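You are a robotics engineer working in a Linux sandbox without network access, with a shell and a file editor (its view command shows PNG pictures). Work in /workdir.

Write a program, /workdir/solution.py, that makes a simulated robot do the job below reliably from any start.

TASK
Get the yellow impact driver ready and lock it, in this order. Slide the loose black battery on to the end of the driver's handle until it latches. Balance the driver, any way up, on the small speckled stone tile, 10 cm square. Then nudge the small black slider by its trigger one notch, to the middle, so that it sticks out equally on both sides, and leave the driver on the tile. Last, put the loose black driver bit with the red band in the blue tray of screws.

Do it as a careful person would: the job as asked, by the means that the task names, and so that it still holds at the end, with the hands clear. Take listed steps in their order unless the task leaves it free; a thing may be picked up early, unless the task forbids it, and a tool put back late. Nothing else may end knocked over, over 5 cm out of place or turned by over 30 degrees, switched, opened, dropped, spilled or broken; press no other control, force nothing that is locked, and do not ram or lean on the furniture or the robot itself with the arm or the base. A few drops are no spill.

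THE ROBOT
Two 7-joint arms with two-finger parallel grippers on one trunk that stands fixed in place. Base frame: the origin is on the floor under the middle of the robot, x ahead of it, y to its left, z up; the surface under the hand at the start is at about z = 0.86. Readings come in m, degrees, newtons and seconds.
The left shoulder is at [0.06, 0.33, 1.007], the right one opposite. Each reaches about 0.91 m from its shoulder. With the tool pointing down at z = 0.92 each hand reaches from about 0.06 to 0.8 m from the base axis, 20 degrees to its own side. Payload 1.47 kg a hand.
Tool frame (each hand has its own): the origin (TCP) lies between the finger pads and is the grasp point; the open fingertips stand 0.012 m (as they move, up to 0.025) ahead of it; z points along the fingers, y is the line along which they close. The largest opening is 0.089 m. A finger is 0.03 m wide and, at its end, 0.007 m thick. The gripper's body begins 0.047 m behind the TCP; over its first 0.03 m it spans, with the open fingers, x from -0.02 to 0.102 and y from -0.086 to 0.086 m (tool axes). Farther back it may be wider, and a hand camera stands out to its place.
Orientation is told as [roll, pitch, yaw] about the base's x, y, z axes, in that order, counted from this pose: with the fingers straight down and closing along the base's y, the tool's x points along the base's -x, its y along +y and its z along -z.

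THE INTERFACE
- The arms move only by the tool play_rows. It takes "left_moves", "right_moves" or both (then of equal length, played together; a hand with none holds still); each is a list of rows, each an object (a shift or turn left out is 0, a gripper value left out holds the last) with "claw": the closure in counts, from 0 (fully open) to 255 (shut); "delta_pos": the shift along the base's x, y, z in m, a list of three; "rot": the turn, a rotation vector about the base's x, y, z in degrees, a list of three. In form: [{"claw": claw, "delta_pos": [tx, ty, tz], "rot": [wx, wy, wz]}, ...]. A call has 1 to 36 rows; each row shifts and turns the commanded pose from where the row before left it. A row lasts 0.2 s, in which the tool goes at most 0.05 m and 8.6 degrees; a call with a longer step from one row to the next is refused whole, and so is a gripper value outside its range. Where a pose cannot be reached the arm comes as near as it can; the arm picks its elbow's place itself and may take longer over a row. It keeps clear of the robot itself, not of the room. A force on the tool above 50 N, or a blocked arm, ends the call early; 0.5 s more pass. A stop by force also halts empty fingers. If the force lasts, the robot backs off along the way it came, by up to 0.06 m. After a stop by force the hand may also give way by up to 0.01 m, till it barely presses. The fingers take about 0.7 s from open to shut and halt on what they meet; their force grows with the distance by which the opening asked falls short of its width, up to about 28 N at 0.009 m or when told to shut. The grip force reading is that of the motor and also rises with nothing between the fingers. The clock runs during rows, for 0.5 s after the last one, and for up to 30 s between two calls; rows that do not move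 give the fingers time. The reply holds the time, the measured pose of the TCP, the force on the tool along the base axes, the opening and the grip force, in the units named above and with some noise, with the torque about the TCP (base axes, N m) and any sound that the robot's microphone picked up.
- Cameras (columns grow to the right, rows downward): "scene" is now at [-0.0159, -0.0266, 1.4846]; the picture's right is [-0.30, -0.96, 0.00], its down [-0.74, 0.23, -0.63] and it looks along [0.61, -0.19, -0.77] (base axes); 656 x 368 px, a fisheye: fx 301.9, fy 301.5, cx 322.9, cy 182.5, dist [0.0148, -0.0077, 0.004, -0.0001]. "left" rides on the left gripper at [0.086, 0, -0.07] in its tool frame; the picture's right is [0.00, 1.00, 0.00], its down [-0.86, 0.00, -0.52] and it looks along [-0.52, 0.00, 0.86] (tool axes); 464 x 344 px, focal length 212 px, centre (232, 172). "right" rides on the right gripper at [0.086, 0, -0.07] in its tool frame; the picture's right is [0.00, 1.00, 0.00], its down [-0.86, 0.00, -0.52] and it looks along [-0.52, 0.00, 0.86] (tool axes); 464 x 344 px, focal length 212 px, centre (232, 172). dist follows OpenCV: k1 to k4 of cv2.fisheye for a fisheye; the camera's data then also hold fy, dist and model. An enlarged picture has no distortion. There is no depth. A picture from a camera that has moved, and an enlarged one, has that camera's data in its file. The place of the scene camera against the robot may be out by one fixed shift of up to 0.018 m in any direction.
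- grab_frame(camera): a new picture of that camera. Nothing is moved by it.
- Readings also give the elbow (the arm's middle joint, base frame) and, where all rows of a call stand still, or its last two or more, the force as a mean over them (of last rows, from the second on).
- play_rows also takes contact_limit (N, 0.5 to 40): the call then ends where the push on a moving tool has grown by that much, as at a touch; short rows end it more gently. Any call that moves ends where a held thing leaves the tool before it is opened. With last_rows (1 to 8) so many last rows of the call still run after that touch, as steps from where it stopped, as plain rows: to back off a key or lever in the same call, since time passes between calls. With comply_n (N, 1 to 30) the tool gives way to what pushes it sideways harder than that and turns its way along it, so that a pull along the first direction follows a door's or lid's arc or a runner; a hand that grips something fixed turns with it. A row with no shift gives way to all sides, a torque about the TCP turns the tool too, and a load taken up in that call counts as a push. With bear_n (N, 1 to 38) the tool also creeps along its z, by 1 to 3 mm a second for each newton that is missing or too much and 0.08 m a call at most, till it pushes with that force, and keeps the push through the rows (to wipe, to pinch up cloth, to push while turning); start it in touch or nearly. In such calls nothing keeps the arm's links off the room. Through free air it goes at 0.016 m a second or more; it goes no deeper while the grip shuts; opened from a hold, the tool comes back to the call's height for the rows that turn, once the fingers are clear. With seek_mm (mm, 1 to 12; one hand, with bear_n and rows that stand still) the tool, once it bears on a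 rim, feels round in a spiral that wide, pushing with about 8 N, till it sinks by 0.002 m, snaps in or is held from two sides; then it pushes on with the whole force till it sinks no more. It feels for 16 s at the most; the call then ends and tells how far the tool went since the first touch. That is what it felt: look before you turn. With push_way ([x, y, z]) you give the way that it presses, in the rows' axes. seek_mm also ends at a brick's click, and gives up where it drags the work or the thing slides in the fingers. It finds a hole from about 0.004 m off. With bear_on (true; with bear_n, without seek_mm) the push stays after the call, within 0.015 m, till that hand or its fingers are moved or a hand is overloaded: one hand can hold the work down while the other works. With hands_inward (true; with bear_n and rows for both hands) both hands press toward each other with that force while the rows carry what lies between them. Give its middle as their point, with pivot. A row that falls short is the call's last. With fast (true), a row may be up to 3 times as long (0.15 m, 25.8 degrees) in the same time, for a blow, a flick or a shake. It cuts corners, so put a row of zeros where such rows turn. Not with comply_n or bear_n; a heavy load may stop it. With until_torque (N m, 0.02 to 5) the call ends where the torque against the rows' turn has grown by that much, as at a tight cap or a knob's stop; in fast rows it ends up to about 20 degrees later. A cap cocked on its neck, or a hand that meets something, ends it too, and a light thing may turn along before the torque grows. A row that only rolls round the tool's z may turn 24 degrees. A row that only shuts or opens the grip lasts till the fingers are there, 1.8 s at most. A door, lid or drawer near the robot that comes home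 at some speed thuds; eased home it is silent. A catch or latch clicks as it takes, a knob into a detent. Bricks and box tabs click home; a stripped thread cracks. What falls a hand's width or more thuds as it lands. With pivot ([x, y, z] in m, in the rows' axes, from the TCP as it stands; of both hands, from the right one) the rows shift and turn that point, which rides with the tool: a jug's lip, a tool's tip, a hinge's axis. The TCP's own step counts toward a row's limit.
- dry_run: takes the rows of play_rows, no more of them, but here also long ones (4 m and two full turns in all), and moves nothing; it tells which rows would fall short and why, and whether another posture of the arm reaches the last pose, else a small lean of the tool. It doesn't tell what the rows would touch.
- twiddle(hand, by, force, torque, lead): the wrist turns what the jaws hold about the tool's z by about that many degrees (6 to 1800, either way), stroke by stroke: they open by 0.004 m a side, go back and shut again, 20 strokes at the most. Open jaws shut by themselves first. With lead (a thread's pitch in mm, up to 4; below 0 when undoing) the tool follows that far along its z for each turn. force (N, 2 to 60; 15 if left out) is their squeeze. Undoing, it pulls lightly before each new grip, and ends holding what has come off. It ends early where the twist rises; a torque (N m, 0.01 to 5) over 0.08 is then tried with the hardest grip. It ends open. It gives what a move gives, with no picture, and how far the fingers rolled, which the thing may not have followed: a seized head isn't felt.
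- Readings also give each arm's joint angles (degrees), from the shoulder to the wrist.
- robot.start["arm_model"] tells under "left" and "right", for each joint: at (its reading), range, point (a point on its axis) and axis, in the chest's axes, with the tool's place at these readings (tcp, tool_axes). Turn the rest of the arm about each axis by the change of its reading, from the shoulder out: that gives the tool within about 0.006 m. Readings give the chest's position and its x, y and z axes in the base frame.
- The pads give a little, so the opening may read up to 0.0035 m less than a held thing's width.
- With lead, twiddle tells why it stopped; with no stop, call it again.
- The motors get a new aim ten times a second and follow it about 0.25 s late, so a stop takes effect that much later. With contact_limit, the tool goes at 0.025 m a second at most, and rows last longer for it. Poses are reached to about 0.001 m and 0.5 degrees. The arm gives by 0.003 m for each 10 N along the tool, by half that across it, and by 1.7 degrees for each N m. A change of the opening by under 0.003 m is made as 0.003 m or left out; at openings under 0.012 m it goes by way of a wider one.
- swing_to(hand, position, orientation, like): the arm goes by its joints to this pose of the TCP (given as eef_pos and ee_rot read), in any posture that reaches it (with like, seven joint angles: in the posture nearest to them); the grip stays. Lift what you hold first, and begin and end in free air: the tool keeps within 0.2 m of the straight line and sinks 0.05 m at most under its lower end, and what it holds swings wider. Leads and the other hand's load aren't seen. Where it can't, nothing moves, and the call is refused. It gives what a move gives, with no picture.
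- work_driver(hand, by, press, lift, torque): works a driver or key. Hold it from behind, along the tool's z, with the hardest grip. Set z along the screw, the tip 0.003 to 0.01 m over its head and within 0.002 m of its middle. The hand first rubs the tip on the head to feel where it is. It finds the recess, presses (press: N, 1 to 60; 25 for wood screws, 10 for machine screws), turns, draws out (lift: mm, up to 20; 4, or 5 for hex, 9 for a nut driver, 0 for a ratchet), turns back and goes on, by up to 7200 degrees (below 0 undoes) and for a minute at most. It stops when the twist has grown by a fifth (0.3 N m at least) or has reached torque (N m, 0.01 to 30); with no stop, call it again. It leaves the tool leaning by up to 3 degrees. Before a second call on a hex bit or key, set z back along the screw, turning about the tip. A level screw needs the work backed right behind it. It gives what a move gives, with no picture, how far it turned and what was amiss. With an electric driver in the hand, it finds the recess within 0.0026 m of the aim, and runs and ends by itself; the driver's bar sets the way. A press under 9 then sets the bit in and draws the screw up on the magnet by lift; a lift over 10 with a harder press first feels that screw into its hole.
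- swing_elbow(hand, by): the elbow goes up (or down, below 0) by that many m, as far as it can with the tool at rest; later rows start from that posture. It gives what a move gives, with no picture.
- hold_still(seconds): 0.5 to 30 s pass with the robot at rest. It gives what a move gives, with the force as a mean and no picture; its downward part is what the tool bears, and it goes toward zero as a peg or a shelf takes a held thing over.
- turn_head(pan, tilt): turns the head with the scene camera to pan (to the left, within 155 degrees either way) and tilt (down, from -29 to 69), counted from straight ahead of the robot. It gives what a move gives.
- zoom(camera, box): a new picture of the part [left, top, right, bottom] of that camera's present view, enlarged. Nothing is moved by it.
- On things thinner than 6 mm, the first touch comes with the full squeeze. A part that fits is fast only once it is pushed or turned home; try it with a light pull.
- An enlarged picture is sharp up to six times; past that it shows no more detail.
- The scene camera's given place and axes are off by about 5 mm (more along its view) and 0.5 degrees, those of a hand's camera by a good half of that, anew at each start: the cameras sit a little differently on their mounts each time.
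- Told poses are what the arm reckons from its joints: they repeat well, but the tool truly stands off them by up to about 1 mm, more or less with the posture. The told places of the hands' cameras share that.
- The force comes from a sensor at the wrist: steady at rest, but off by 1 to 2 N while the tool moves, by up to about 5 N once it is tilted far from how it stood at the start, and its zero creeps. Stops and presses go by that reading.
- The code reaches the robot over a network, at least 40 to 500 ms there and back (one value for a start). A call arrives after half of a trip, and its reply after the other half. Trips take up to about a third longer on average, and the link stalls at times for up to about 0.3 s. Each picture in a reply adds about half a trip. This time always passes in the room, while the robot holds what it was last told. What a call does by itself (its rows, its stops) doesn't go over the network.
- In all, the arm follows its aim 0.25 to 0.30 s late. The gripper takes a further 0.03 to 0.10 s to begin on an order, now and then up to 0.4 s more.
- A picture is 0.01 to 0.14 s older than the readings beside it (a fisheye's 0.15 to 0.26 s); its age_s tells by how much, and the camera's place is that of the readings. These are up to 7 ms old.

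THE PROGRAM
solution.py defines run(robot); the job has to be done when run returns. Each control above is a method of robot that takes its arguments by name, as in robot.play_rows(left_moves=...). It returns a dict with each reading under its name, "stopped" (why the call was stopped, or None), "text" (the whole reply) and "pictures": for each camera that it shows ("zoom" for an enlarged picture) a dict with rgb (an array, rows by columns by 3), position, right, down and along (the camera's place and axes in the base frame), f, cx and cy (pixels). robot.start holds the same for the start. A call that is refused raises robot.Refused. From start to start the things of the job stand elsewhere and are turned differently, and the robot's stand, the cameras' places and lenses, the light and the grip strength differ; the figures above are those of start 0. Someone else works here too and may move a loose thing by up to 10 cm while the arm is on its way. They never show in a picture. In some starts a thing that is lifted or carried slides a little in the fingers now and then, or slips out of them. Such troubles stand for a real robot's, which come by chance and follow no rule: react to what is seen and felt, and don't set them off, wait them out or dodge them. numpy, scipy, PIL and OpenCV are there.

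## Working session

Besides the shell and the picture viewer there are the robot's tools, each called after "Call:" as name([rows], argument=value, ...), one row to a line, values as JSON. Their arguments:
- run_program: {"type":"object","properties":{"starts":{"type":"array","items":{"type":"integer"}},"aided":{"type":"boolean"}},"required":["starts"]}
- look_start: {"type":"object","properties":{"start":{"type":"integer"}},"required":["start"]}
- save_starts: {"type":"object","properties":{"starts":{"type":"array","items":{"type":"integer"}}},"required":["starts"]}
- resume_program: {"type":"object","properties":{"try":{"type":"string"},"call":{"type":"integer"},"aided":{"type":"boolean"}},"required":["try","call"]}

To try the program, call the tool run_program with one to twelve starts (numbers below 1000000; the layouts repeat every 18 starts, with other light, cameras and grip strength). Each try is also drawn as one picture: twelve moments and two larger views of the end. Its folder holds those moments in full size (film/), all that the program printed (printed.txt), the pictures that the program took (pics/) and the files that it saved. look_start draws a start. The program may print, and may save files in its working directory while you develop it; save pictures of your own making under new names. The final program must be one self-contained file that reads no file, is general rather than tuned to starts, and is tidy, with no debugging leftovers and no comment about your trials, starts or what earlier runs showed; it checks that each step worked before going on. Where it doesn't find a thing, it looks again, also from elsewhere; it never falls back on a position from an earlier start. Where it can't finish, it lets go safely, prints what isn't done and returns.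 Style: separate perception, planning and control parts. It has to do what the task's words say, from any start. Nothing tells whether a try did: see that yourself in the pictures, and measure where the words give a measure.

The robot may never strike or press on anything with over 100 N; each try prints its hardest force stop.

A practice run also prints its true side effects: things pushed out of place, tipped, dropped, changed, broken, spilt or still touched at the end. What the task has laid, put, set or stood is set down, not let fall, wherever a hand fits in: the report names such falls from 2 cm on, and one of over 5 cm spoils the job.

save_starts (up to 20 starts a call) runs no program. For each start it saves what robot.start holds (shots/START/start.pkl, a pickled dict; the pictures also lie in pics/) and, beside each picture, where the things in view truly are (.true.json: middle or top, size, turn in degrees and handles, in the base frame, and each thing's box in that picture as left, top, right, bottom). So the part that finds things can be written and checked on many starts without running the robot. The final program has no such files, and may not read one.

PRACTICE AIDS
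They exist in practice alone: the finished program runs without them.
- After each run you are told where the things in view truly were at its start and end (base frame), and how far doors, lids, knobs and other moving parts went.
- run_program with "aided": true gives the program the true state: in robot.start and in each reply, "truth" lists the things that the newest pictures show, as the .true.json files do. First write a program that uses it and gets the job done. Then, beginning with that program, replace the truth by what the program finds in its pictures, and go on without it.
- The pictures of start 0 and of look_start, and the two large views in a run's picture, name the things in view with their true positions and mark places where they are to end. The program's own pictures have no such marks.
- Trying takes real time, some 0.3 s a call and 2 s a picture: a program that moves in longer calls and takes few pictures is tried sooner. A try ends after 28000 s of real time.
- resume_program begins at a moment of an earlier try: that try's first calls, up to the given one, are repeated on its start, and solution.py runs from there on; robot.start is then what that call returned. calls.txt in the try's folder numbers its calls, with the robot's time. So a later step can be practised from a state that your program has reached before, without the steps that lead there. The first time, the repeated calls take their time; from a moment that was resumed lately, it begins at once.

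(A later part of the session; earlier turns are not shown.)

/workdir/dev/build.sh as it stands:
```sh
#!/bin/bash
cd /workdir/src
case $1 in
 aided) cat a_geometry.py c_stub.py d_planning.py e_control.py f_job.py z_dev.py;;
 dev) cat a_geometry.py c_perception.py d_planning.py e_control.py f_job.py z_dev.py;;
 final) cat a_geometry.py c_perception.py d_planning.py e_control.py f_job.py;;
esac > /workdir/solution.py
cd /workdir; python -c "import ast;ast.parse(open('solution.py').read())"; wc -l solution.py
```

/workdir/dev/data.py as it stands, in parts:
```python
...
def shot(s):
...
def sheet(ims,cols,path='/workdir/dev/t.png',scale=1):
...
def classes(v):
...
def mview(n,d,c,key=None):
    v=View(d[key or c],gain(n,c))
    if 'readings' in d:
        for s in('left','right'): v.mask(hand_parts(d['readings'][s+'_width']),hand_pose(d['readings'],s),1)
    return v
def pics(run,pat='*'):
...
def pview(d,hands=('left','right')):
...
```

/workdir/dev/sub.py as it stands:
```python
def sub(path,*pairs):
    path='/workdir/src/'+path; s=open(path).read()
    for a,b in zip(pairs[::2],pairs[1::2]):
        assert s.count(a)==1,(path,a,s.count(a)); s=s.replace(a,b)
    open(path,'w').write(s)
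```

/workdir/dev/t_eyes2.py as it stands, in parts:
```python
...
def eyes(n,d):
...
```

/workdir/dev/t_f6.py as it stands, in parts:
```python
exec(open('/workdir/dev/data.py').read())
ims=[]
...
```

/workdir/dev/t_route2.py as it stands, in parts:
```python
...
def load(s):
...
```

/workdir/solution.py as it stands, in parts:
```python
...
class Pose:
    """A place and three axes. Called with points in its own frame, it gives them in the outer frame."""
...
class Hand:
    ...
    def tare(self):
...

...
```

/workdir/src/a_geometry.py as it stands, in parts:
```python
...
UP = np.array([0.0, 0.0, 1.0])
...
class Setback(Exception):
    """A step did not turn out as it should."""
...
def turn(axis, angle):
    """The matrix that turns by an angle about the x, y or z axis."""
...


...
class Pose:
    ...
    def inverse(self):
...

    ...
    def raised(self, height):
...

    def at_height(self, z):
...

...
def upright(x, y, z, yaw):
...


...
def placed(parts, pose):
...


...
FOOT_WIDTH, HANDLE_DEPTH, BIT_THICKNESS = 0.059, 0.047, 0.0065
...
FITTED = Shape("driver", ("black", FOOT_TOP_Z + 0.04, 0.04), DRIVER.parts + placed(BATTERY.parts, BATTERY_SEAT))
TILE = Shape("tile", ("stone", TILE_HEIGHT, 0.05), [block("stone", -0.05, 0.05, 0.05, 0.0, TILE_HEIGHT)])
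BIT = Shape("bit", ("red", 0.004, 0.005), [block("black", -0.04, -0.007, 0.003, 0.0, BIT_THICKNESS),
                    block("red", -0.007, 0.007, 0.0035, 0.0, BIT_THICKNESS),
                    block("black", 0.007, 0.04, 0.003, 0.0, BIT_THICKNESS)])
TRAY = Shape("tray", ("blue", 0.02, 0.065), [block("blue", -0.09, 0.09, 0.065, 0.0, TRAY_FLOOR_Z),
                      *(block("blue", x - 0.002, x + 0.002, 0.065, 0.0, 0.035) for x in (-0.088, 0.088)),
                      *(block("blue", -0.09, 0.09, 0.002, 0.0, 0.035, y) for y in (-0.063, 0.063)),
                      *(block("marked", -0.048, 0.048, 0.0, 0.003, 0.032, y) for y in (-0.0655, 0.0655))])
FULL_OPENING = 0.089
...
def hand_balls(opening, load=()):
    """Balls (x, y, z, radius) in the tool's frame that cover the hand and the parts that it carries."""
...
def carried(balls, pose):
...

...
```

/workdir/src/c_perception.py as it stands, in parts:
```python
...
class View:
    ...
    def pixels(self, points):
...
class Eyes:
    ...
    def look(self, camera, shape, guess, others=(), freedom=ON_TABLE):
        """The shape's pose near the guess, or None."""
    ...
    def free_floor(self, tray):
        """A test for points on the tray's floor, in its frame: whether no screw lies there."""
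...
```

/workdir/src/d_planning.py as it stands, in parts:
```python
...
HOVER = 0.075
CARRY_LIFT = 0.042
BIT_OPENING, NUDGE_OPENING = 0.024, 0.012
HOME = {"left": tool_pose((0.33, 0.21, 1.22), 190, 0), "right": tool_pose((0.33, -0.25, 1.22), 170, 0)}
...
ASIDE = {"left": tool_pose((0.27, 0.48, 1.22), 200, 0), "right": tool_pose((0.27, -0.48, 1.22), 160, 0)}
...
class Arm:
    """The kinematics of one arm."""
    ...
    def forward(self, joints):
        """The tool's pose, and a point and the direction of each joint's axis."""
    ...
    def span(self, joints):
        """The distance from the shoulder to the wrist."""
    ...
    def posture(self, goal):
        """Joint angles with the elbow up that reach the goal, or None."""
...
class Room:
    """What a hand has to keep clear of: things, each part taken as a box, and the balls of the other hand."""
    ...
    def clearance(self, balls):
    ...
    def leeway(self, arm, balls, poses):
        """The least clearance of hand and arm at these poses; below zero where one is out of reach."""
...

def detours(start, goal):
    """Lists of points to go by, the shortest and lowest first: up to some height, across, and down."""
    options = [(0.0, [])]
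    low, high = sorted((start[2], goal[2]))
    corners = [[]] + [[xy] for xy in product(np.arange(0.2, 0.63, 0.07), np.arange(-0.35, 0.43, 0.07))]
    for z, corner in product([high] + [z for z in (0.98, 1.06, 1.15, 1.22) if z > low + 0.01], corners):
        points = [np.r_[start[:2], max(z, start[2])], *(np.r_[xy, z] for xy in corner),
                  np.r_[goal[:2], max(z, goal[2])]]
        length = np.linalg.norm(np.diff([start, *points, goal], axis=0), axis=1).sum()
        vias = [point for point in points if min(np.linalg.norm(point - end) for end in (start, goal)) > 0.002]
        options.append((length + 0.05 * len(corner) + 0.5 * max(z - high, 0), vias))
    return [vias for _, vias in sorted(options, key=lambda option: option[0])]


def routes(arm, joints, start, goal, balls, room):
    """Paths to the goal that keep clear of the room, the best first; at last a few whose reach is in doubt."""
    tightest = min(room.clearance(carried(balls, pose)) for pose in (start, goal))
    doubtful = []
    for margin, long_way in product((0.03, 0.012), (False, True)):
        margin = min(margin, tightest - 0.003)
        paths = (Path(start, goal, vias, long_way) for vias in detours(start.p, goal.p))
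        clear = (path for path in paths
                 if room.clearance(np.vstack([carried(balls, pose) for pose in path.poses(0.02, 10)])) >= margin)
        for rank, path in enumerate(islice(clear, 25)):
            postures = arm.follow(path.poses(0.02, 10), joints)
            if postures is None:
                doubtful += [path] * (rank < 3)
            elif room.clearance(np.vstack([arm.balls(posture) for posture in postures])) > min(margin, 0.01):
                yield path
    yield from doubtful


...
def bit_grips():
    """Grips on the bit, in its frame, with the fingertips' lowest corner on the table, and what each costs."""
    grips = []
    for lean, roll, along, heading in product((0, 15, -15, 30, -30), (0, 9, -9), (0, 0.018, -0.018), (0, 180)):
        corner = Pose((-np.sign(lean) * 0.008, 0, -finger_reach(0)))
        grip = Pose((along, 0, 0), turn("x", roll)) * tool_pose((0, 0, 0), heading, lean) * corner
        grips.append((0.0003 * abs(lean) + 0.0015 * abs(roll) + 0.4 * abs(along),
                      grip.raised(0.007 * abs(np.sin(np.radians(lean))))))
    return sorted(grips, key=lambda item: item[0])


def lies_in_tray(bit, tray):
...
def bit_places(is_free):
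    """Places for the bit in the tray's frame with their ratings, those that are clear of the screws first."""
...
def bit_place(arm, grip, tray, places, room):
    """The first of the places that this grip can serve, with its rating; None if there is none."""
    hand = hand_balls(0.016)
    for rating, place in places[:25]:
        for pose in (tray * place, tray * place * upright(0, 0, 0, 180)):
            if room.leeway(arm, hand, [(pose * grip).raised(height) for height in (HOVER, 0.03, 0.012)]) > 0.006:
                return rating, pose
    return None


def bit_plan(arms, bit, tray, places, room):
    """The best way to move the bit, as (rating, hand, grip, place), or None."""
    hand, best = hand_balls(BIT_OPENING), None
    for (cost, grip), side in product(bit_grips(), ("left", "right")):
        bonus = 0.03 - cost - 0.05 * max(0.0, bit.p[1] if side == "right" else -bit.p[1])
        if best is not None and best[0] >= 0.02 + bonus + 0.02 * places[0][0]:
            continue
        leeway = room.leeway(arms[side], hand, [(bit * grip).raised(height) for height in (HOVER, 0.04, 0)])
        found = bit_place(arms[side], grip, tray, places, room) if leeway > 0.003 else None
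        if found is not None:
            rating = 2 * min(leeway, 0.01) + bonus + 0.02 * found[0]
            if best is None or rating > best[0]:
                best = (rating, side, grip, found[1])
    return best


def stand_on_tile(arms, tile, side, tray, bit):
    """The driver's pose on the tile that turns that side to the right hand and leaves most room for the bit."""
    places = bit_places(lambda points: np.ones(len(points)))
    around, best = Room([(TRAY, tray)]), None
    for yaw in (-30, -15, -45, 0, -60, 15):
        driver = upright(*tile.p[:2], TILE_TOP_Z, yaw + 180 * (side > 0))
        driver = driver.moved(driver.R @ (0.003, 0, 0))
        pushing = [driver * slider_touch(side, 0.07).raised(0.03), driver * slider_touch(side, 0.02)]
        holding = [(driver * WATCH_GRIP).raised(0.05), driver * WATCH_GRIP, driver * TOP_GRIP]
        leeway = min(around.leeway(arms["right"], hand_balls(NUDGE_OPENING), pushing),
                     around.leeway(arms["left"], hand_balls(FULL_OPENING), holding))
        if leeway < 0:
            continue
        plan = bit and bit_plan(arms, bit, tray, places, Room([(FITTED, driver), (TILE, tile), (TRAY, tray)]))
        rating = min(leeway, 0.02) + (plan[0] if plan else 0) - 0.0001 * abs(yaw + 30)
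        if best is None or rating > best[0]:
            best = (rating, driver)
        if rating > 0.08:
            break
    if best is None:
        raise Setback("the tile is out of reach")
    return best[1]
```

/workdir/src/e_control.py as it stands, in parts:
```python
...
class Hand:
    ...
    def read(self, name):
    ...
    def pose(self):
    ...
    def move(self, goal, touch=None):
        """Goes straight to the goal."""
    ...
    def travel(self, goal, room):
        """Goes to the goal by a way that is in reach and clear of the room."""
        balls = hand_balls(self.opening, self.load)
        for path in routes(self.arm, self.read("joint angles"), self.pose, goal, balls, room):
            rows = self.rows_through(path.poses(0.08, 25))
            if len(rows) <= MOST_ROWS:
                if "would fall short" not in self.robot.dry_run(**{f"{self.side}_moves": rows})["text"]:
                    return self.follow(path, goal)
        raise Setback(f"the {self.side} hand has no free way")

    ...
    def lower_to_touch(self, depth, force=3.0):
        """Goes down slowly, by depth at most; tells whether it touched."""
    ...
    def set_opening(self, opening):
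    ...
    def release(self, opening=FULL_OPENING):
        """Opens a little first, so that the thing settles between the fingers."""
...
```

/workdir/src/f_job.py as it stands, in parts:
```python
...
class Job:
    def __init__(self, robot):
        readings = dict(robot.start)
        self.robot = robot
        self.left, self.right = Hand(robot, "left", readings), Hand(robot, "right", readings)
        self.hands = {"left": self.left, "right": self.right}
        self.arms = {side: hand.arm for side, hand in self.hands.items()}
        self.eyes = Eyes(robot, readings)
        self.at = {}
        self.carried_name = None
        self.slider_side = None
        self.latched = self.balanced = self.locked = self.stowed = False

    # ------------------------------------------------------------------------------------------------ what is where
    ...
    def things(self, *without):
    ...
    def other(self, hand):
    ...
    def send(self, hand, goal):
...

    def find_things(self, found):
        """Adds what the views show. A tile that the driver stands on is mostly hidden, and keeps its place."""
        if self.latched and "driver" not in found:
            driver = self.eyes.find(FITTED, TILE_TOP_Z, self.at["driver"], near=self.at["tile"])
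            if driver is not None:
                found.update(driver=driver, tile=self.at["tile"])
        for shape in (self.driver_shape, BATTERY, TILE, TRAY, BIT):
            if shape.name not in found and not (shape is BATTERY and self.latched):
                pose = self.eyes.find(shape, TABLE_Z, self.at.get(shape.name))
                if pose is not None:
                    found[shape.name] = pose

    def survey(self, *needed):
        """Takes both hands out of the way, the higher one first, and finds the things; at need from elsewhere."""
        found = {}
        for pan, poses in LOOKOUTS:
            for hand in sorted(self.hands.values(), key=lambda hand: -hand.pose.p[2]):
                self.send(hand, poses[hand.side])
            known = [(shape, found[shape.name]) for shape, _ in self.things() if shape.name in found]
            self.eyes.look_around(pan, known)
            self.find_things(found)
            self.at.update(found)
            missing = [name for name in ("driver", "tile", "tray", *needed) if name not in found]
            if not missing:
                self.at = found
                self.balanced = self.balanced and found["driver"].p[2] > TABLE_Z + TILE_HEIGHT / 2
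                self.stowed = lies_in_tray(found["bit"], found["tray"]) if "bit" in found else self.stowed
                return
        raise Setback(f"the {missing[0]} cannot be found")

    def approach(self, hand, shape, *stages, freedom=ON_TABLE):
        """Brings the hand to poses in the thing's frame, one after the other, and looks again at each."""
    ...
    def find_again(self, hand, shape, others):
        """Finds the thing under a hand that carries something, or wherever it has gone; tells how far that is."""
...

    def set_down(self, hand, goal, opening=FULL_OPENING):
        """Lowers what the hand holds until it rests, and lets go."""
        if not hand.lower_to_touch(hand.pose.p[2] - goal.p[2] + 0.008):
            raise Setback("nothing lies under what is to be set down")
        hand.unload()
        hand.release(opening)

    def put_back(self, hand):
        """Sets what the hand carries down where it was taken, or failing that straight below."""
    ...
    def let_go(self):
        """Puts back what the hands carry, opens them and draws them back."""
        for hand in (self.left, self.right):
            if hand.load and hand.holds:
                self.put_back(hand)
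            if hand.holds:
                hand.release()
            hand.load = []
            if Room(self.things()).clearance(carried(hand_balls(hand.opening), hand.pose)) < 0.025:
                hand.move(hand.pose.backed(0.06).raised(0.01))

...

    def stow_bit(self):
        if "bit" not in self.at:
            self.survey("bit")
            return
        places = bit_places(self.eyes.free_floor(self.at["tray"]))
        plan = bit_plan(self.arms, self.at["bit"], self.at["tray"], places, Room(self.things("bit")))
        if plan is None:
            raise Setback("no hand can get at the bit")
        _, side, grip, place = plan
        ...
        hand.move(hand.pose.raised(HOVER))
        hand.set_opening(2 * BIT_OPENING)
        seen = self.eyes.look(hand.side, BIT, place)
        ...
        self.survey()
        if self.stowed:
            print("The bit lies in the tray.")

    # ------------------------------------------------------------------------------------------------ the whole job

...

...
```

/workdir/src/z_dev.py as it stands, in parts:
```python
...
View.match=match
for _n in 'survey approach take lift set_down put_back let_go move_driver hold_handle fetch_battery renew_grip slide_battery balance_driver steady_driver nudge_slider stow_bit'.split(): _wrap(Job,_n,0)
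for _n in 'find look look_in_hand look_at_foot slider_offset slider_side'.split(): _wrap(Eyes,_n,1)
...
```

```bash
cd /workdir; grep -n "fall short\|fell short\|short" runs/027_start35/calls.txt | head -5; sed -n '255,262p' runs/027_start35/calls.txt | cut -c1-300; cat > dev/t_b.py <<'EOF'
exec(open('/workdir/dev/data.py').read())
st,T=shot(17); arms={s:Arm(st,s) for s in('left','right')}
tile=upright(0.36,0.094,0.86,-12); drv=upright(0.364,0.094,0.88,-30); tray=upright(0.57,0.05,0.86,-90); bit=upright(0.315,0.269,0.86,47)
room=Room([(FITTED,drv),(TILE,tile),(TRAY,tray)]); places=bit_places(lambda p:(p[:,1]>0.005)*1.0)
for (cost,grip),side in list(product(bit_grips(),('left','right')))[:16]:
    lw=room.leeway(arms[side],hand_balls(BIT_OPENING),[(bit*grip).raised(h) for h in(HOVER,0.04,0)])
    f=bit_place(arms[side],grip,tray,places,room); j=arms[side].posture(bit*grip)
    print(side,round(cost,4),round(lw,3),f and round(f[0],2), None if j is None else (j.round(0),arms[side].forward(j)[1][3].round(2),round(arms[side].span(j),3)))
d=pickle.load(open('runs/027_start35/p032_look_right.pkl','rb')); print({k:v for k,v in d['readings'].items() if 'right' in k}); print(arms['right'].limits, arms['right'].span(np.array(d['readings']['right_joint angles'])))
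EOF
python dev/t_b.py
```

```text
255 271.1 s dry_run
256 271.3 s dry_run
257 271.5 s dry_run
258 271.7 s dry_run
259 271.8 s dry_run
260 272.0 s dry_run
261 272.2 s dry_run
262 272.4 s dry_run
left 0.0 0.05 None (array([ 26., -38., -14., 163., -10.,  54.,  69.]), array([-0.06,  0.4 ,  1.27]), np.float64(0.225))
right 0.0 0.009 0.97 (array([ 91.,  46., -38.,  72.,  28.,  71.,   6.]), array([ 0.09, -0.09,  1.18]), np.float64(0.591))
left 0.0 0.05 None (array([  26.,  -38.,  -14.,  163.,  -10.,   54., -111.]), array([-0.06,  0.4 ,  1.27]), np.float64(0.225))
right 0.0 -1.0 0.97 None
left 0.0045 0.083 0.96 (array([ 28., -31., -24., 157.,   0.,  61.,  56.]), array([-0.03,  0.4 ,  1.28]), np.float64(0.258))
right 0.0045 -1.0 0.98 None
left 0.0045 0.026 0.96 (array([ 26., -43.,  -3., 168., -20.,  52., -97.]), array([-0.08,  0.4 ,  1.26]), np.float64(0.2))
right 0.0045 -1.0 0.98 None
left 0.0045 0.026 0.96 (array([ 26., -43.,  -3., 168., -21.,  52.,  83.]), array([-0.08,  0.4 ,  1.26]), np.float64(0.2))
right 0.0045 0.016 0.98 (array([ 98.,  35., -37.,  93.,  21.,  44.,   9.]), array([ 0.06, -0.12,  1.22]), np.float64(0.531))
left 0.0045 0.073 0.96 (array([  28.,  -31.,  -23.,  157.,    1.,   61., -125.]), array([-0.03,  0.4 ,  1.28]), np.float64(0.258))
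right 0.0045 -1.0 0.98 None
left 0.0072 0.062 None (array([ 24., -36., -14., 162., -10.,  53.,  65.]), array([-0.05,  0.39,  1.27]), np.float64(0.232))
right 0.0072 0.003 0.98 (array([ 88.,  50., -38.,  65.,  29.,  74.,   6.]), array([ 0.1 , -0.08,  1.16]), np.float64(0.607))
left 0.0072 0.062 None (array([  24.,  -36.,  -14.,  162.,  -10.,   53., -115.]), array([-0.05,  0.39,  1.27]), np.float64(0.232))
right 0.0072 -1.0 0.98 None
{'right_eef_pos': [0.3119, 0.2689, 0.915], 'right_ee_rot': [-0.1, -0.1, -132.5], 'right_contact_force': [0.4, -0.2, 0.6], 'right_moment': [0.02, 0.06, 0.01], 'right_width': 0.0245, 'right_grasp_force': 0.1, 'right_joint angles': [64.0, 39.1, 4.8, 70.2, -3.1, 70.9, 21.2], 'right_elbow': [0.1551, -0.126, 1.2009], 'right_mean force': [0.32, -0.15, 0.04]}
[[-171.  171.]
 [-112.  114.]
 [-171.  171.]
 [   1.  177.]
 [-171.  171.]
 [ -91.  174.]
 [-171.  171.]] 0.5947077706013286
```

```bash
cd /workdir; cat dev/exp_bit.py; cat > /tmp/e.py <<'EOF'
exec(open('/workdir/dev/sub.py').read())
sub('d_planning.py','''CARRY_LIFT = 0.042
''','''CARRY_LIFT, BIT_LIFT = 0.042, 0.044
CRUISING_HEIGHTS = (0.98, 1.06, 1.15, 1.22)
''','''def detours(start, goal):''','''def detours(start, goal, heights):''',
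'''[z for z in (0.98, 1.06, 1.15, 1.22) if z > low + 0.01]''','''[z for z in heights if z > low + 0.01]''',
'''def routes(arm, joints, start, goal, balls, room):
    """Paths to the goal that keep clear of the room, the best first; at last a few whose reach is in doubt."""
''','''def routes(arm, joints, start, goal, balls, room, keep_low):
    """Paths to the goal that keep clear of the room, the best first; at last a few whose reach is in doubt."""
''','''    for margin, long_way in product((0.03, 0.012), (False, True)):''','''    for heights, margin, long_way in product([()] * keep_low + [CRUISING_HEIGHTS], (0.03, 0.012), (False, True)):''',
'''detours(start.p, goal.p))''','''detours(start.p, goal.p, heights))''',
'''    for lean, roll, along, heading in product((0, 15, -15, 30, -30), (0, 9, -9), (0, 0.018, -0.018), (0, 180)):''',
'''    for lean, roll, along, heading in product((0, 15, -15, 30, -30), (0, 9, -9), (0, 0.024, -0.024), (0, 180)):''',
'''    for rating, place in places[:25]:''','''    for rating, place in places:''',
'''(HOVER, 0.03, 0.012)]) > 0.006:''','''(BIT_LIFT, 0.012)]) > 0.006:''',
'''def bit_plan(arms, bit, tray, places, room):
    """The best way to move the bit, as (rating, hand, grip, place), or None."""
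''','''def crossing_cost(side, point):
    """A hand that reaches far across to the other side brings its arm close to the trunk."""
    across = max(0.0, point[1] if side == "right" else -point[1])
    return 0.05 * across + 0.2 * max(0.0, across - 0.16)


def bit_plan(arms, bit, tray, places, room, tried=()):
    """The best way to move the bit, as (rating, hand, grip, place), or None; ways like those tried count less."""
''','''        bonus = 0.03 - cost - 0.05 * max(0.0, bit.p[1] if side == "right" else -bit.p[1])
''','''        bonus = 0.03 - cost - crossing_cost(side, bit.p)
        bonus -= sum(0.01 + 0.01 * np.allclose(grip.R, old.R) for old_side, old in tried if old_side == side)
''','''def stand_on_tile(''','''def bit_drag(arms, bit, room):
    """A hand, the pose of its shut fingers on the bit in the bit's frame, and the shift that draws the bit free."""
    body = np.array([(x, 0, 0.003, 0.003) for x in np.linspace(-0.04, 0.04, 9)])
    shift = max((turn("z", angle) @ (0.03, 0, 0) for angle in range(0, 360, 30)),
                key=lambda shift: room.clearance(carried(body, bit.moved(shift))))
    slim_hand, options = hand_balls(0) - (0, 0, 0, 0.006), []
    for (cost, grip), side in product(bit_grips(), ("left", "right")):
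        press = grip.moved((0, 0.004 * np.sign(shift @ bit.R[:, 1]), BIT_THICKNESS))
        poses = [(bit * press).raised(HOVER), bit * press, (bit * press).moved(shift)]
        leeway = room.leeway(arms[side], slim_hand, poses)
        if leeway > 0:
            options.append((3 * min(leeway, 0.01) - cost - crossing_cost(side, bit.p), side, press, shift))
    if not options:
        raise Setback("no hand can get at the bit")
    return max(options, key=lambda option: option[0])[1:]


def stand_on_tile(''')
sub('e_control.py','''        """Goes to the goal by a way that is in reach and clear of the room."""''','''        """Goes to the goal by a way that is in reach and clear of the room; with a load, no higher than it must."""''',
'''self.pose, goal, balls, room):''','''self.pose, goal, balls, room, bool(self.load)):''')
s=open('/workdir/src/f_job.py').read()
a=s.index('    def stow_bit(self):'); b=s.index('    # ------------------------------------------------------------------------------------------------ the whole job')
s=s[:a]+'''    def reach_for_bit(self, hand, pose):
        """Lowers the parted fingers over the bit, which the pose is counted from, and stops just above it."""
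        idle = self.other(hand)
        self.send(idle, ASIDE[idle.side])
        hand.set_opening(BIT_OPENING)
        return self.approach(hand, BIT, pose.raised(HOVER), pose.raised(0.035)) * pose

    def drag_bit(self):
        """Draws the bit away from what hems it in, under the shut fingertips."""
        side, press, shift = bit_drag(self.arms, self.at["bit"], Room(self.things("bit")))
        hand = self.hands[side]
        goal = self.reach_for_bit(hand, press)
        hand.set_opening(0)
        if hand.lower_to_touch(0.043) and hand.pose.p[2] < goal.p[2] + 0.005:
            hand.shift(-0.001 * UP)
            hand.shift(shift, step=0.004)
        hand.move(hand.pose.raised(0.05))

    def pick_bit(self, hand, grip):
        """Feels for the table with the fingertips, so that the bit lies as deep between them as it can."""
        goal = self.reach_for_bit(hand, grip)
        self.bit_tries.append((hand.side, grip))
        hand.move(goal.raised(0.01), touch=4)
        if not hand.lower_to_touch(0.018):
            raise Setback("the fingers did not find the table")
        hand.shift(-0.0005 * UP)
        hand.grip(BIT_THICKNESS, slack=0.004)
        hand.load = placed(BIT.parts, grip.inverse())
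        hand.way_back, self.carried_name = [hand.pose.raised(BIT_LIFT), hand.pose], BIT.name
        hand.move(hand.pose.raised(BIT_LIFT))

    def lay_bit(self, hand, grip, place, places):
        """Carries the bit just over the tray's rim and lays it on the floor."""
        height = hand.pose.p[2]
        for _ in range(3):
            hand.travel((place * grip).at_height(height), self.room(hand, "tray"))
            moved = self.find_again(hand, TRAY, self.things("bit", "tray"))
            served = bit_place(hand.arm, grip, self.at["tray"], places, Room(self.things("bit")))
            if served is None:
                raise Setback("the hand cannot get into the tray")
            place, planned = served[1], place
            if moved < 0.015 and np.allclose(planned.R, place.R, atol=0.2):
                break
        hand.move((place * grip).at_height(height))
        hand.move((place * grip).raised(0.02), touch=4)
        if not hand.lower_to_touch(0.028):
            raise Setback("the fingers did not find the tray's floor")
        # Fingers that part while they touch the floor would drag the tray.
        hand.shift(0.001 * UP)
        hand.release(0.016)
        hand.move(hand.pose.raised(HOVER))
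        hand.set_opening(2 * BIT_OPENING)
        seen = self.eyes.look(hand.side, BIT, place)
        self.at["bit"], self.stowed = seen or place, seen is not None and lies_in_tray(seen, self.at["tray"])

    def stow_bit(self):
        if "bit" not in self.at:
            self.survey("bit")
            return
        places = bit_places(self.eyes.free_floor(self.at["tray"]))
        plan = bit_plan(self.arms, self.at["bit"], self.at["tray"], places, Room(self.things("bit")), self.bit_tries)
        if plan is None:
            self.drag_bit()
        else:
            _, side, grip, place = plan
            self.pick_bit(self.hands[side], grip)
            self.lay_bit(self.hands[side], grip, place, places)
        self.survey()
        if self.stowed:
            print("The bit lies in the tray.")

'''+s[b:]
open('/workdir/src/f_job.py','w').write(s)
sub('f_job.py','''        self.slider_side = None
''','''        self.slider_side = None
        self.bit_tries = []
''','''    def find_things(self, found):''','''    def send_both(self, goals):
        """The higher hand goes first; if it finds no way, it tries again after the other."""
        lower, higher = sorted(self.hands.values(), key=lambda hand: hand.pose.p[2])
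        with suppress(Setback):
            self.send(higher, goals[higher.side])
        for hand in (lower, higher):
            self.send(hand, goals[hand.side])

    def find_things(self, found):''','''        """Takes both hands out of the way, the higher one first, and finds the things; at need from elsewhere."""''','''        """Takes both hands out of the way and finds the things, at need from elsewhere."""''','''            for hand in sorted(self.hands.values(), key=lambda hand: -hand.pose.p[2]):
                self.send(hand, poses[hand.side])
''','''            self.send_both(poses)
''','''    def set_down(self, hand, goal, opening=FULL_OPENING):''','''    def set_down(self, hand, goal):''','''        hand.release(opening)

    def put_back''','''        hand.release()

    def put_back''')
sub('z_dev.py',"nudge_slider stow_bit'","nudge_slider stow_bit drag_bit pick_bit lay_bit'")
EOF
python /tmp/e.py; bash dev/build.sh dev
```

```text
def run(robot):
    J=Job(robot); J.survey(); h=J.right
    P=upright(0.42,0.0,0.98,-30)*slider_touch(-1,0.1)
    h.set_opening(0); h.travel(P.raised(0.05),J.room(h)); inward=upright(0,0,0,-30).R[:,1]
    tip=lambda:h.pose((-0.015,0,0.025))@inward*1000
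    for mode in('step','peck3','peck6','step','peck3','side'):
        h.shift(0.004*inward); o=[]; t=tip()
        for i in range(10):
            if mode=='step': h.shift(0.0004*inward)
            elif mode=='side': h.play([{'delta_pos':(0.004*UP-0.002*inward).tolist()},{'delta_pos':(-0.004*UP).tolist()},{'delta_pos':(0.0024*inward).tolist()}])
            else:
                b=int(mode[4])/1000; h.play([{'delta_pos':(-b*inward).tolist()},{'delta_pos':[0,0,0]},{'delta_pos':(b/2*inward).tolist()},{'delta_pos':((b/2+0.0004)*inward).tolist()}])
            h.rest(0.5); n=tip(); o.append(round(n-t,2)); t=n
        print(mode,o); h.shift(-0.008*inward)
    J.send(h,HOME['right'])
    h=J.left; grip=bit_grips()[0][1]
    if h.arm.posture((J.at['bit']*grip).raised(0.05)) is None: grip=bit_grips()[1][1]
    for k,(gap,op) in enumerate([(0.0015,0.024),(0.0015,0.024),(0,0.024),(0,0.016),(-0.0005,0.016),(0.0007,0.016),(0,0.016),(0.0015,0.024),(0,0.024),(-0.001,0.024)]):
        try:
            h.set_opening(0.024)
            bit=J.approach(h,BIT,grip.raised(HOVER),grip.raised(0.03))
            h.move((bit*grip).raised(0.01)); h.set_opening(op); h.tare()
            h.lower_to_touch(0.018); z0=h.pose.p[2]
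            if gap: h.shift(gap*UP)
            f0=h.force()[2]; z1=h.pose.p[2]
            try: h.set_opening(0)
            except Setback as e: print(str(e)[:90])
            print(gap,op,'touch %.4f at %.4f F %.1f -> z %.4f w %.4f F %.1f'%(z0,z1,f0,h.pose.p[2],h.opening,h.force()[2]),bit.p.round(3),round(bit.yaw))
            try: h.shift(0.018*UP)
            except Setback as e: print(str(e)[:90])
            print('   lifted w %.4f'%h.opening)
            h.move(Pose(h.pose.p,h.pose.R@turn('x',12)))
            h.set_opening(0.024); h.move(h.pose.raised(0.05))
            r=robot.zoom(camera='left',box=[172,110,292,230]); cv2.imwrite('bit%d.png'%k,r['pictures']['zoom']['rgb'][...,::-1])
        except Setback as e: print('SB',e); J.let_go(); J.survey()
1630 solution.py
```

```bash
cd /workdir; cat > /tmp/e.py <<'EOF'
exec(open('/workdir/dev/sub.py').read())
sub('f_job.py','''        hand.move(goal.raised(0.01), touch=4)
''','''        hand.move(goal.raised(0.01), touch=4)
        hand.tare()
''')
EOF
python /tmp/e.py; cat > dev/exp_wall.py <<'EOF'

def run(robot):
    J=Job(robot); J.survey('bit'); k=int(abs(robot.start['left_eef_pos'][0])*1e4)%3
    tray=J.at['tray']; sgn=-np.sign(tray.R[0,1])
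    places=bit_places(lambda p:np.ones(len(p))); _,side,grip,place=bit_plan(J.arms,J.at['bit'],tray,places,Room(J.things('bit')))
    h=J.hands[side]; J.pick_bit(h,grip)
    h.travel((place*grip).at_height(h.pose.p[2]),J.room(h,'tray')); J.find_again(h,TRAY,J.things('bit','tray')); tray=J.at['tray']
    out=sgn*tray.R[:,1]; along=tray.R[:,0]*np.sign(tray.R[1,0])
    spot=Pose(tray.p+0.087*out+0.045*along,place.R)
    h.move((spot*grip).at_height(h.pose.p[2])); h.lower_to_touch(0.06); h.shift(0.001*UP); h.release(0.016); h.move(h.pose.raised(0.04))
    h.set_opening(0); h.move(h.pose.moved(0.018*out)); h.lower_to_touch(0.06); h.shift(0.0015*UP)
    gap=(0.000,0.004,0.008)[k]; print('gap',gap)
    h.shift(-(0.018-0.0105+0.022-0.0033-gap)*out,step=0.003); h.shift(0.005*out); h.move(h.pose.raised(0.06))
    J.bit_tries=[]; J.survey()
    J.open_steps=lambda:[] if J.stowed else [(J.stow_bit,'bit')]
    J.run()
EOF
bash dev/build.sh dev; cat dev/exp_wall.py >> solution.py
```

```text
1631 solution.py
```

Call:
run_program(starts=[0,5,7])

```text
start 0: the program ran to its end; ended at 271 s after 184 calls; force stops 0; side effects: none; picture: runs/028_start0/film.png
truly, at the start (base frame, m): yellow impact driver middle [0.44, -0.15, 0.948], turned 180.0 degrees; black countertop sample middle [0.356, 0.093, 0.87], turned 111.0 degrees; yellow impact driver direction slider middle [0.469, -0.146, 0.918], slid to 0.004 (shut -0.004, open 0.004); driver bit middle [0.388, 0.194, 0.864], turned 13.0 degrees; screw tray middle [0.62, 0.0, 0.877], turned -90.0 degrees; yellow impact driver trigger middle [0.448, -0.15, 0.938], slid to -0.0 (shut 0.0, open 0.008); yellow impact driver battery middle [0.365, -0.08, 0.883], turned -180.0 degrees; caulking gun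 trigger middle [0.425, -0.354, 0.878], turned to -0.0 degrees (shut 0.0, open 20.0); caulking gun middle [0.413, -0.412, 0.881], turned 10.0 degrees; tack cloth middle [0.368, 0.347, 0.863], its own corners [[0.44, 0.436, 0.864], [0.283, 0.419, 0.863], [0.298, 0.262, 0.863], [0.454, 0.279, 0.864]], 100% lying open; cabinet screw middle [0.591, 0.049, 0.868], turned -88.0 degrees
truly, at the end (base frame, m): yellow impact driver middle [0.44, -0.15, 0.948], turned 180.0 degrees; black countertop sample middle [0.356, 0.093, 0.87], turned 111.0 degrees; yellow impact driver direction slider middle [0.469, -0.146, 0.918], slid to 0.004 (shut -0.004, open 0.004); driver bit middle [0.545, 0.047, 0.863], turned -92.0 degrees; screw tray middle [0.616, 0.001, 0.877], turned -89.0 degrees; cabinet screw middle [0.568, 0.049, 0.868], turned -88.0 degrees; cabinet screw middle [0.588, 0.05, 0.868], turned -87.0 degrees; cabinet screw middle [0.608, 0.048, 0.868], turned -93.0 degrees; cabinet screw middle [0.568, -0.019, 0.868], turned -93.0 degrees; cabinet screw middle [0.589, -0.02, 0.868], turned -85.0 degrees; cabinet screw middle [0.629, 0.049, 0.868], turned -96.0 degrees; cabinet screw middle [0.607, -0.019, 0.868], turned -87.0 degrees; yellow impact driver trigger middle [0.448, -0.15, 0.938], slid to -0.0 (shut 0.0, open 0.008); yellow impact driver battery middle [0.365, -0.08, 0.883], turned -180.0 degrees; shipping label middle [0.738, -0.03, 0.88], turned -90.0 degrees; yellow impact driver battery gauge button middle [0.306, -0.062, 0.892], slid to -0.0 (shut 0.0, open 0.003)
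truly, parts that move: yellow impact driver direction slider slides from -4 (shut) to 4 (open) mm: 4 at the start, 4 to 4 on the way, 4 at the end; yellow impact driver trigger slides from 0 (shut) to 8 (open) mm: -0 at the start, -0 to -0 on the way, -0 at the end; caulking gun trigger turns from 0 (shut) to 20 (open) degrees: -0 at the start, -0 to -0 on the way, -0 at the end; yellow impact driver battery gauge button slides from 0 (shut) to 3 (open) mm: -0 at the start, -0 to -0 on the way, -0 at the end; yellow impact driver battery release catch slides from 0 (shut) to 3 (open) mm: -0 at the start, -0 to -0 on the way, -0 at the end
gap 0.004
Setback: the left hand met something on its way.
Setback: the right hand met something on its way.
Setback: the left hand met something on its way.
Setback: the right hand met something on its way.
Setback: the left hand met something on its way.
Setback: the right hand met something on its way.
Not done: bit

start 5: the program ran to its end; ended at 377 s after 269 calls; force stops 0; side effects: none; picture: runs/028_start5/film.png
truly, at the start (base frame, m): yellow impact driver middle [0.39, -0.1, 0.948], turned 180.0 degrees; black countertop sample middle [0.398, 0.199, 0.87], turned 49.0 degrees; yellow impact driver direction slider middle [0.419, -0.096, 0.918], slid to 0.004 (shut -0.004, open 0.004); driver bit middle [0.26, 0.085, 0.864], turned 129.0 degrees; screw tray middle [0.57, 0.05, 0.877], turned -90.0 degrees; yellow impact driver trigger middle [0.398, -0.1, 0.938], slid to -0.0 (shut 0.0, open 0.008); caulking gun trigger middle [0.375, -0.304, 0.878], turned to -0.0 degrees (shut 0.0, open 20.0); yellow impact driver battery middle [0.315, -0.03, 0.883], turned 180.0 degrees; cabinet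 screw middle [0.541, 0.099, 0.868], turned -88.0 degrees; caulking gun middle [0.363, -0.363, 0.881], turned 10.0 degrees; cabinet screw middle [0.562, 0.097, 0.868], turned -94.0 degrees; cabinet screw middle [0.542, 0.029, 0.868], turned -85.0 degrees; cabinet screw middle [0.582, 0.097, 0.868], turned -96.0 degrees; cabinet screw middle [0.56, 0.029, 0.868], turned -88.0 degrees; tack cloth middle [0.318, 0.396, 0.863], its own corners [[0.39, 0.486, 0.864], [0.234, 0.469, 0.863], [0.248, 0.312, 0.863], [0.404, 0.329, 0.864]], 100% lying open
truly, at the end (base frame, m): yellow impact driver middle [0.39, -0.1, 0.948], turned 180.0 degrees; black countertop sample middle [0.398, 0.199, 0.87], turned 49.0 degrees; yellow impact driver direction slider middle [0.419, -0.096, 0.918], slid to 0.004 (shut -0.004, open 0.004); driver bit middle [0.491, 0.095, 0.863], turned -90.0 degrees; screw tray middle [0.571, 0.049, 0.877], turned -90.0 degrees; yellow impact driver trigger middle [0.398, -0.1, 0.938], slid to -0.0 (shut 0.0, open 0.008); yellow impact driver battery gauge button middle [0.256, -0.012, 0.892], slid to -0.0 (shut 0.0, open 0.003); yellow impact driver battery middle [0.315, -0.03, 0.883], turned 180.0 degrees; yellow impact driver battery release catch middle [0.256, -0.03, 0.873], slid to -0.0 (shut 0.0, open 0.003); microfiber cloth middle [0.551, 0.33, 0.866], its own corners [[0.601, 0.431, 0.863], [0.598, 0.43, 0.869], [0.595, 0.231, 0.869], [0.599, 0.231, 0.863]], 52% lying open; tack cloth middle [0.318, 0.396, 0.863], its own corners [[0.39, 0.486, 0.864], [0.234, 0.469, 0.863], [0.248, 0.312, 0.863], [0.404, 0.329, 0.864]], 100% lying open; caulking gun trigger middle [0.375, -0.304, 0.878], turned to -0.0 degrees (shut 0.0, open 20.0);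 cabinet screw middle [0.522, 0.03, 0.868], turned -94.0 degrees; cabinet screw middle [0.522, 0.098, 0.868], turned -89.0 degrees; cabinet screw middle [0.542, 0.098, 0.868], turned -88.0 degrees; caulking gun middle [0.363, -0.363, 0.881], turned 10.0 degrees
truly, parts that move: yellow impact driver direction slider slides from -4 (shut) to 4 (open) mm: 4 at the start, 4 to 4 on the way, 4 at the end; yellow impact driver trigger slides from 0 (shut) to 8 (open) mm: -0 at the start, -0 to -0 on the way, -0 at the end; caulking gun trigger turns from 0 (shut) to 20 (open) degrees: -0 at the start, -0 to -0 on the way, -0 at the end; yellow impact driver battery gauge button slides from 0 (shut) to 3 (open) mm: -0 at the start, -0 to -0 on the way, -0 at the end; yellow impact driver battery release catch slides from 0 (shut) to 3 (open) mm: -0 at the start, -0 to -0 on the way, -0 at the end
gap 0.008
Setback: the bit cannot be found.
Setback: the bit cannot be found.
Setback: the bit cannot be found.
Setback: the bit cannot be found.
Setback: the bit cannot be found.
Setback: the bit cannot be found.
Not done: bit

start 7: the program ran to its end; ended at 707 s after 432 calls; force stops 0; side effects: none; picture: runs/028_start7/film.png
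truly, at the start (base frame, m): yellow impact driver middle [0.39, -0.1, 0.948], turned 180.0 degrees; black countertop sample middle [0.395, 0.24, 0.87], turned -72.0 degrees; yellow impact driver direction slider middle [0.419, -0.096, 0.918], slid to 0.004 (shut -0.004, open 0.004); driver bit middle [0.259, 0.206, 0.864], turned 134.0 degrees; screw tray middle [0.57, 0.05, 0.877], turned -90.0 degrees; yellow impact driver trigger middle [0.398, -0.1, 0.938], slid to -0.0 (shut 0.0, open 0.008); yellow impact driver battery middle [0.315, -0.03, 0.883], turned -180.0 degrees; caulking gun trigger middle [0.375, -0.304, 0.878], turned to -0.0 degrees (shut 0.0, open 20.0); cabinet screw middle [0.541, 0.099, 0.868], turned -88.0 degrees; caulking gun middle [0.363, -0.362, 0.881], turned 10.0 degrees; cabinet screw middle [0.562, 0.097, 0.868], turned -94.0 degrees; cabinet screw middle [0.542, 0.029, 0.868], turned -85.0 degrees; cabinet screw middle [0.582, 0.097, 0.868], turned -96.0 degrees; cabinet screw middle [0.56, 0.03, 0.868], turned -88.0 degrees
truly, at the end (base frame, m): yellow impact driver middle [0.39, -0.1, 0.948], turned 180.0 degrees; black countertop sample middle [0.395, 0.24, 0.87], turned -72.0 degrees; yellow impact driver direction slider middle [0.419, -0.096, 0.918], slid to 0.004 (shut -0.004, open 0.004); driver bit middle [0.591, 0.022, 0.867], turned -91.0 degrees; screw tray middle [0.572, 0.049, 0.877], turned -90.0 degrees; yellow impact driver trigger middle [0.398, -0.1, 0.938], slid to -0.0 (shut 0.0, open 0.008); caulking gun trigger middle [0.375, -0.304, 0.878], turned to -0.0 degrees (shut 0.0, open 20.0); caulking gun middle [0.363, -0.362, 0.881], turned 10.0 degrees; tack cloth middle [0.318, 0.397, 0.863], its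 own corners [[0.39, 0.486, 0.864], [0.233, 0.469, 0.863], [0.248, 0.312, 0.863], [0.404, 0.329, 0.864]], 100% lying open; yellow impact driver battery middle [0.315, -0.03, 0.883], turned -180.0 degrees; yellow impact driver battery release catch middle [0.256, -0.03, 0.873], slid to -0.0 (shut 0.0, open 0.003); cabinet screw middle [0.544, 0.098, 0.868], turned -88.0 degrees; microfiber cloth middle [0.551, 0.33, 0.866], its own corners [[0.601, 0.431, 0.863], [0.598, 0.43, 0.869], [0.595, 0.231, 0.869], [0.599, 0.231, 0.863]], 52% lying open; cabinet screw middle [0.564, 0.096, 0.868], turned -94.0 degrees; cabinet screw middle [0.585, 0.096, 0.868], turned -96.0 degrees
truly, parts that move: yellow impact driver direction slider slides from -4 (shut) to 4 (open) mm: 4 at the start, 4 to 4 on the way, 4 at the end; yellow impact driver trigger slides from 0 (shut) to 8 (open) mm: -0 at the start, -0 to -0 on the way, -0 at the end; caulking gun trigger turns from 0 (shut) to 20 (open) degrees: -0 at the start, -0 to -0 on the way, -0 at the end; yellow impact driver battery gauge button slides from 0 (shut) to 3 (open) mm: -0 at the start, -0 to -0 on the way, -0 at the end; yellow impact driver battery release catch slides from 0 (shut) to 3 (open) mm: -0 at the start, -0 to -0 on the way, -0 at the end
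gap 0.004
The bit lies in the tray.
The job is done.
```

```bash
cd /workdir; grep -E "see#|!!|==" runs/028_start0/log.txt | sed -n '8,45p' | cut -c1-130; echo; grep -E "see#|!!|==" runs/028_start7/log.txt | grep -E "bit|tray" | cut -c1-100 | sed -n '7,50p'; grep -E "see#" runs/028_start5/log.txt | sed -n '9,20p'; cat > dev/t_w.py <<'EOF'
exec(open('/workdir/dev/data.py').read())
ims=[]
for n,d in list(pics('028_start5'))[6:15]:
    print(n); v=pview(d); 
    u=v.pixels(np.array((0.491,0.095,0.863))).astype(int); u=np.clip(u,60,v.size-60)
    c=lambda im:cv2.resize(np.clip(im,0,255)[u[1]-60:u[1]+60,u[0]-60:u[0]+60],None,fx=2,fy=2,interpolation=cv2.INTER_CUBIC)
    ims.append(np.vstack([c(v.rgb),c(classes(v))]))
sheet(ims,5)
EOF
python dev/t_w.py
```

```text
== approach left bit
  see#4 look left bit   -> [0.3901,0.1958,0.86]/13.0 [0.67]
  see#5 look left bit   -> [0.39,0.1958,0.86]/13.5 [0.67]
  see#6 look left tray  -> [0.6214,-0.0003,0.86]/-89.7 [0.84]
== survey
  see#9 find driver -> [0.4694,-0.1511,0.86]/179.9 [0.79]
  see#9 find battery -> [0.3635,-0.0814,0.86]/179.0 [0.75]
  see#9 find tile -> [0.3565,0.093,0.86]/19.7 [0.75]
  see#9 find tray -> [0.6239,-0.0037,0.86]/-91.8 [0.55]
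  see#9 find bit -> [0.5383,0.0531,0.86]/88.9 [0.25]
== let_go
== survey
  see#12 find driver -> [0.4703,-0.1514,0.86]/179.7 [0.78]
  see#12 find battery -> [0.3635,-0.0812,0.86]/179.4 [0.76]
  see#12 find tile -> [0.3563,0.0931,0.86]/110.4 [0.76]
  see#12 find tray -> [0.6245,-0.0034,0.86]/-91.6 [0.55]
  see#12 find bit -> [0.5536,0.0443,0.86]/90.2 [0.27]
== stow_bit
== drag_bit
== approach left bit
  see#13 look left bit   -> [0.5485,0.0457,0.86]/88.7 [0.73]
  see#14 look left bit   -> [0.5486,0.0465,0.86]/89.0 [0.68]
== survey
  see#17 find driver -> [0.4704,-0.1509,0.86]/179.6 [0.79]
  see#17 find battery -> [0.3634,-0.0809,0.86]/179.2 [0.77]
  see#17 find tile -> [0.3562,0.0926,0.86]/-69.0 [0.73]
  see#17 find tray -> [0.625,-0.0029,0.86]/88.2 [0.55]
  see#18 find bit -> [0.5302,0.0543,0.86]/88.8 [-0.16]
== stow_bit
== pick_bit left
== approach left bit
  see#19 look left bit   -> [0.5451,0.0465,0.86]/88.6 [0.57]
  see#20 look left bit   -> [0.5445,0.0463,0.86]/88.9 [0.69]
!! the left hand met something on its way
== let_go
== survey
  see#23 find driver -> [0.4701,-0.1512,0.86]/179.2 [0.8]
  see#23 find battery -> [0.3635,-0.0818,0.86]/178.2 [0.72]

  see#5 look left bit   -> [0.259,0.207,0.86]/-47.1 [0.85]
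  see#6 look left tray  -> [0.5708,0.0513,0.86]/89.6 [0.79]
  see#9 find tray -> [0.5726,0.0467,0.86]/89.3 [0.63]
  see#9 find bit -> [0.5022,0.094,0.86]/88.5 [0.14]
  see#12 find tray -> [0.5725,0.0468,0.86]/-90.7 [0.64]
  see#12 find bit -> [0.502,0.0944,0.86]/87.6 [0.18]
== stow_bit
== drag_bit
== approach left bit
  see#13 look left bit   -> [0.4992,0.0956,0.86]/90.0 [0.75]
  see#14 look left bit   -> [0.4989,0.0952,0.86]/89.0 [0.69]
  see#17 find tray -> [0.573,0.047,0.86]/89.4 [0.64]
  see#17 find bit -> [0.5018,0.0952,0.86]/-92.5 [0.1]
== stow_bit
== drag_bit
== approach left bit
  see#18 look left bit   -> [0.4986,0.0934,0.86]/-90.9 [0.68]
  see#19 look left bit   -> [0.4985,0.0933,0.86]/-89.6 [0.6]
  see#22 find tray -> [0.5725,0.0463,0.86]/-90.4 [0.65]
  see#22 find bit -> [0.5047,0.0912,0.86]/89.1 [0.1]
== stow_bit
== drag_bit
== approach left bit
  see#23 look left bit   -> [0.499,0.0962,0.86]/89.7 [0.76]
  see#24 look left bit   -> [0.4989,0.0954,0.86]/90.0 [0.74]
  see#27 find tray -> [0.5722,0.0467,0.86]/-90.8 [0.65]
  see#27 find bit -> [0.5013,0.0952,0.86]/87.5 [0.24]
== stow_bit
== drag_bit
== approach left bit
  see#28 look left bit   -> [0.4995,0.0959,0.86]/89.6 [0.74]
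  see#29 look left bit   -> [0.4991,0.0955,0.86]/89.2 [0.71]
  see#32 find tray -> [0.5744,0.0465,0.86]/89.6 [0.64]
  see#32 find bit -> [0.5014,0.0942,0.86]/86.5 [0.15]
== stow_bit
== drag_bit
== approach left bit
  see#33 look left bit   -> [0.4989,0.0955,0.86]/89.7 [0.73]
  see#34 look left bit   -> [0.4988,0.0954,0.86]/89.1 [0.73]
  see#37 find tray -> [0.5735,0.0468,0.86]/-90.5 [0.64]
  see#37 find bit -> [0.5022,0.0935,0.86]/86.6 [0.13]
== stow_bit
== drag_bit
== approach left bit
  see#9 find driver -> [0.4192,-0.0992,0.86]/179.3 [0.84]
  see#9 find battery -> [0.3127,-0.028,0.86]/179.2 [0.78]
  see#9 find tile -> [0.3993,0.2013,0.86]/-41.7 [0.27]
  see#9 find tray -> [0.5746,0.0503,0.86]/-90.5 [0.7]
  see#10 find bit -> [0.4873,0.1011,0.86]/91.8 [0.19]
  see#13 find driver -> [0.419,-0.0994,0.86]/179.0 [0.84]
  see#13 find battery -> [0.3131,-0.028,0.86]/179.3 [0.78]
  see#13 find tile -> [0.3987,0.2026,0.86]/-41.8 [0.33]
  see#13 find tray -> [0.5746,0.0505,0.86]/89.8 [0.7]
  see#14 find bit -> [0.4871,0.1014,0.86]/-89.7 [0.2]
  see#15 look left bit   -> [0.4969,0.0959,0.86]/-89.2 [0.62]
  see#16 look left bit   -> [0.4966,0.0959,0.86]/-89.6 [0.59]
028_start5/p007_look_around_scene
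028_start5/p008_look_around_left
028_start5/p009_look_around_right
028_start5/p010_find_scene
028_start5/p011_look_around_scene
028_start5/p012_look_around_left
028_start5/p013_look_around_right
028_start5/p014_find_scene
028_start5/p015_look_left
```

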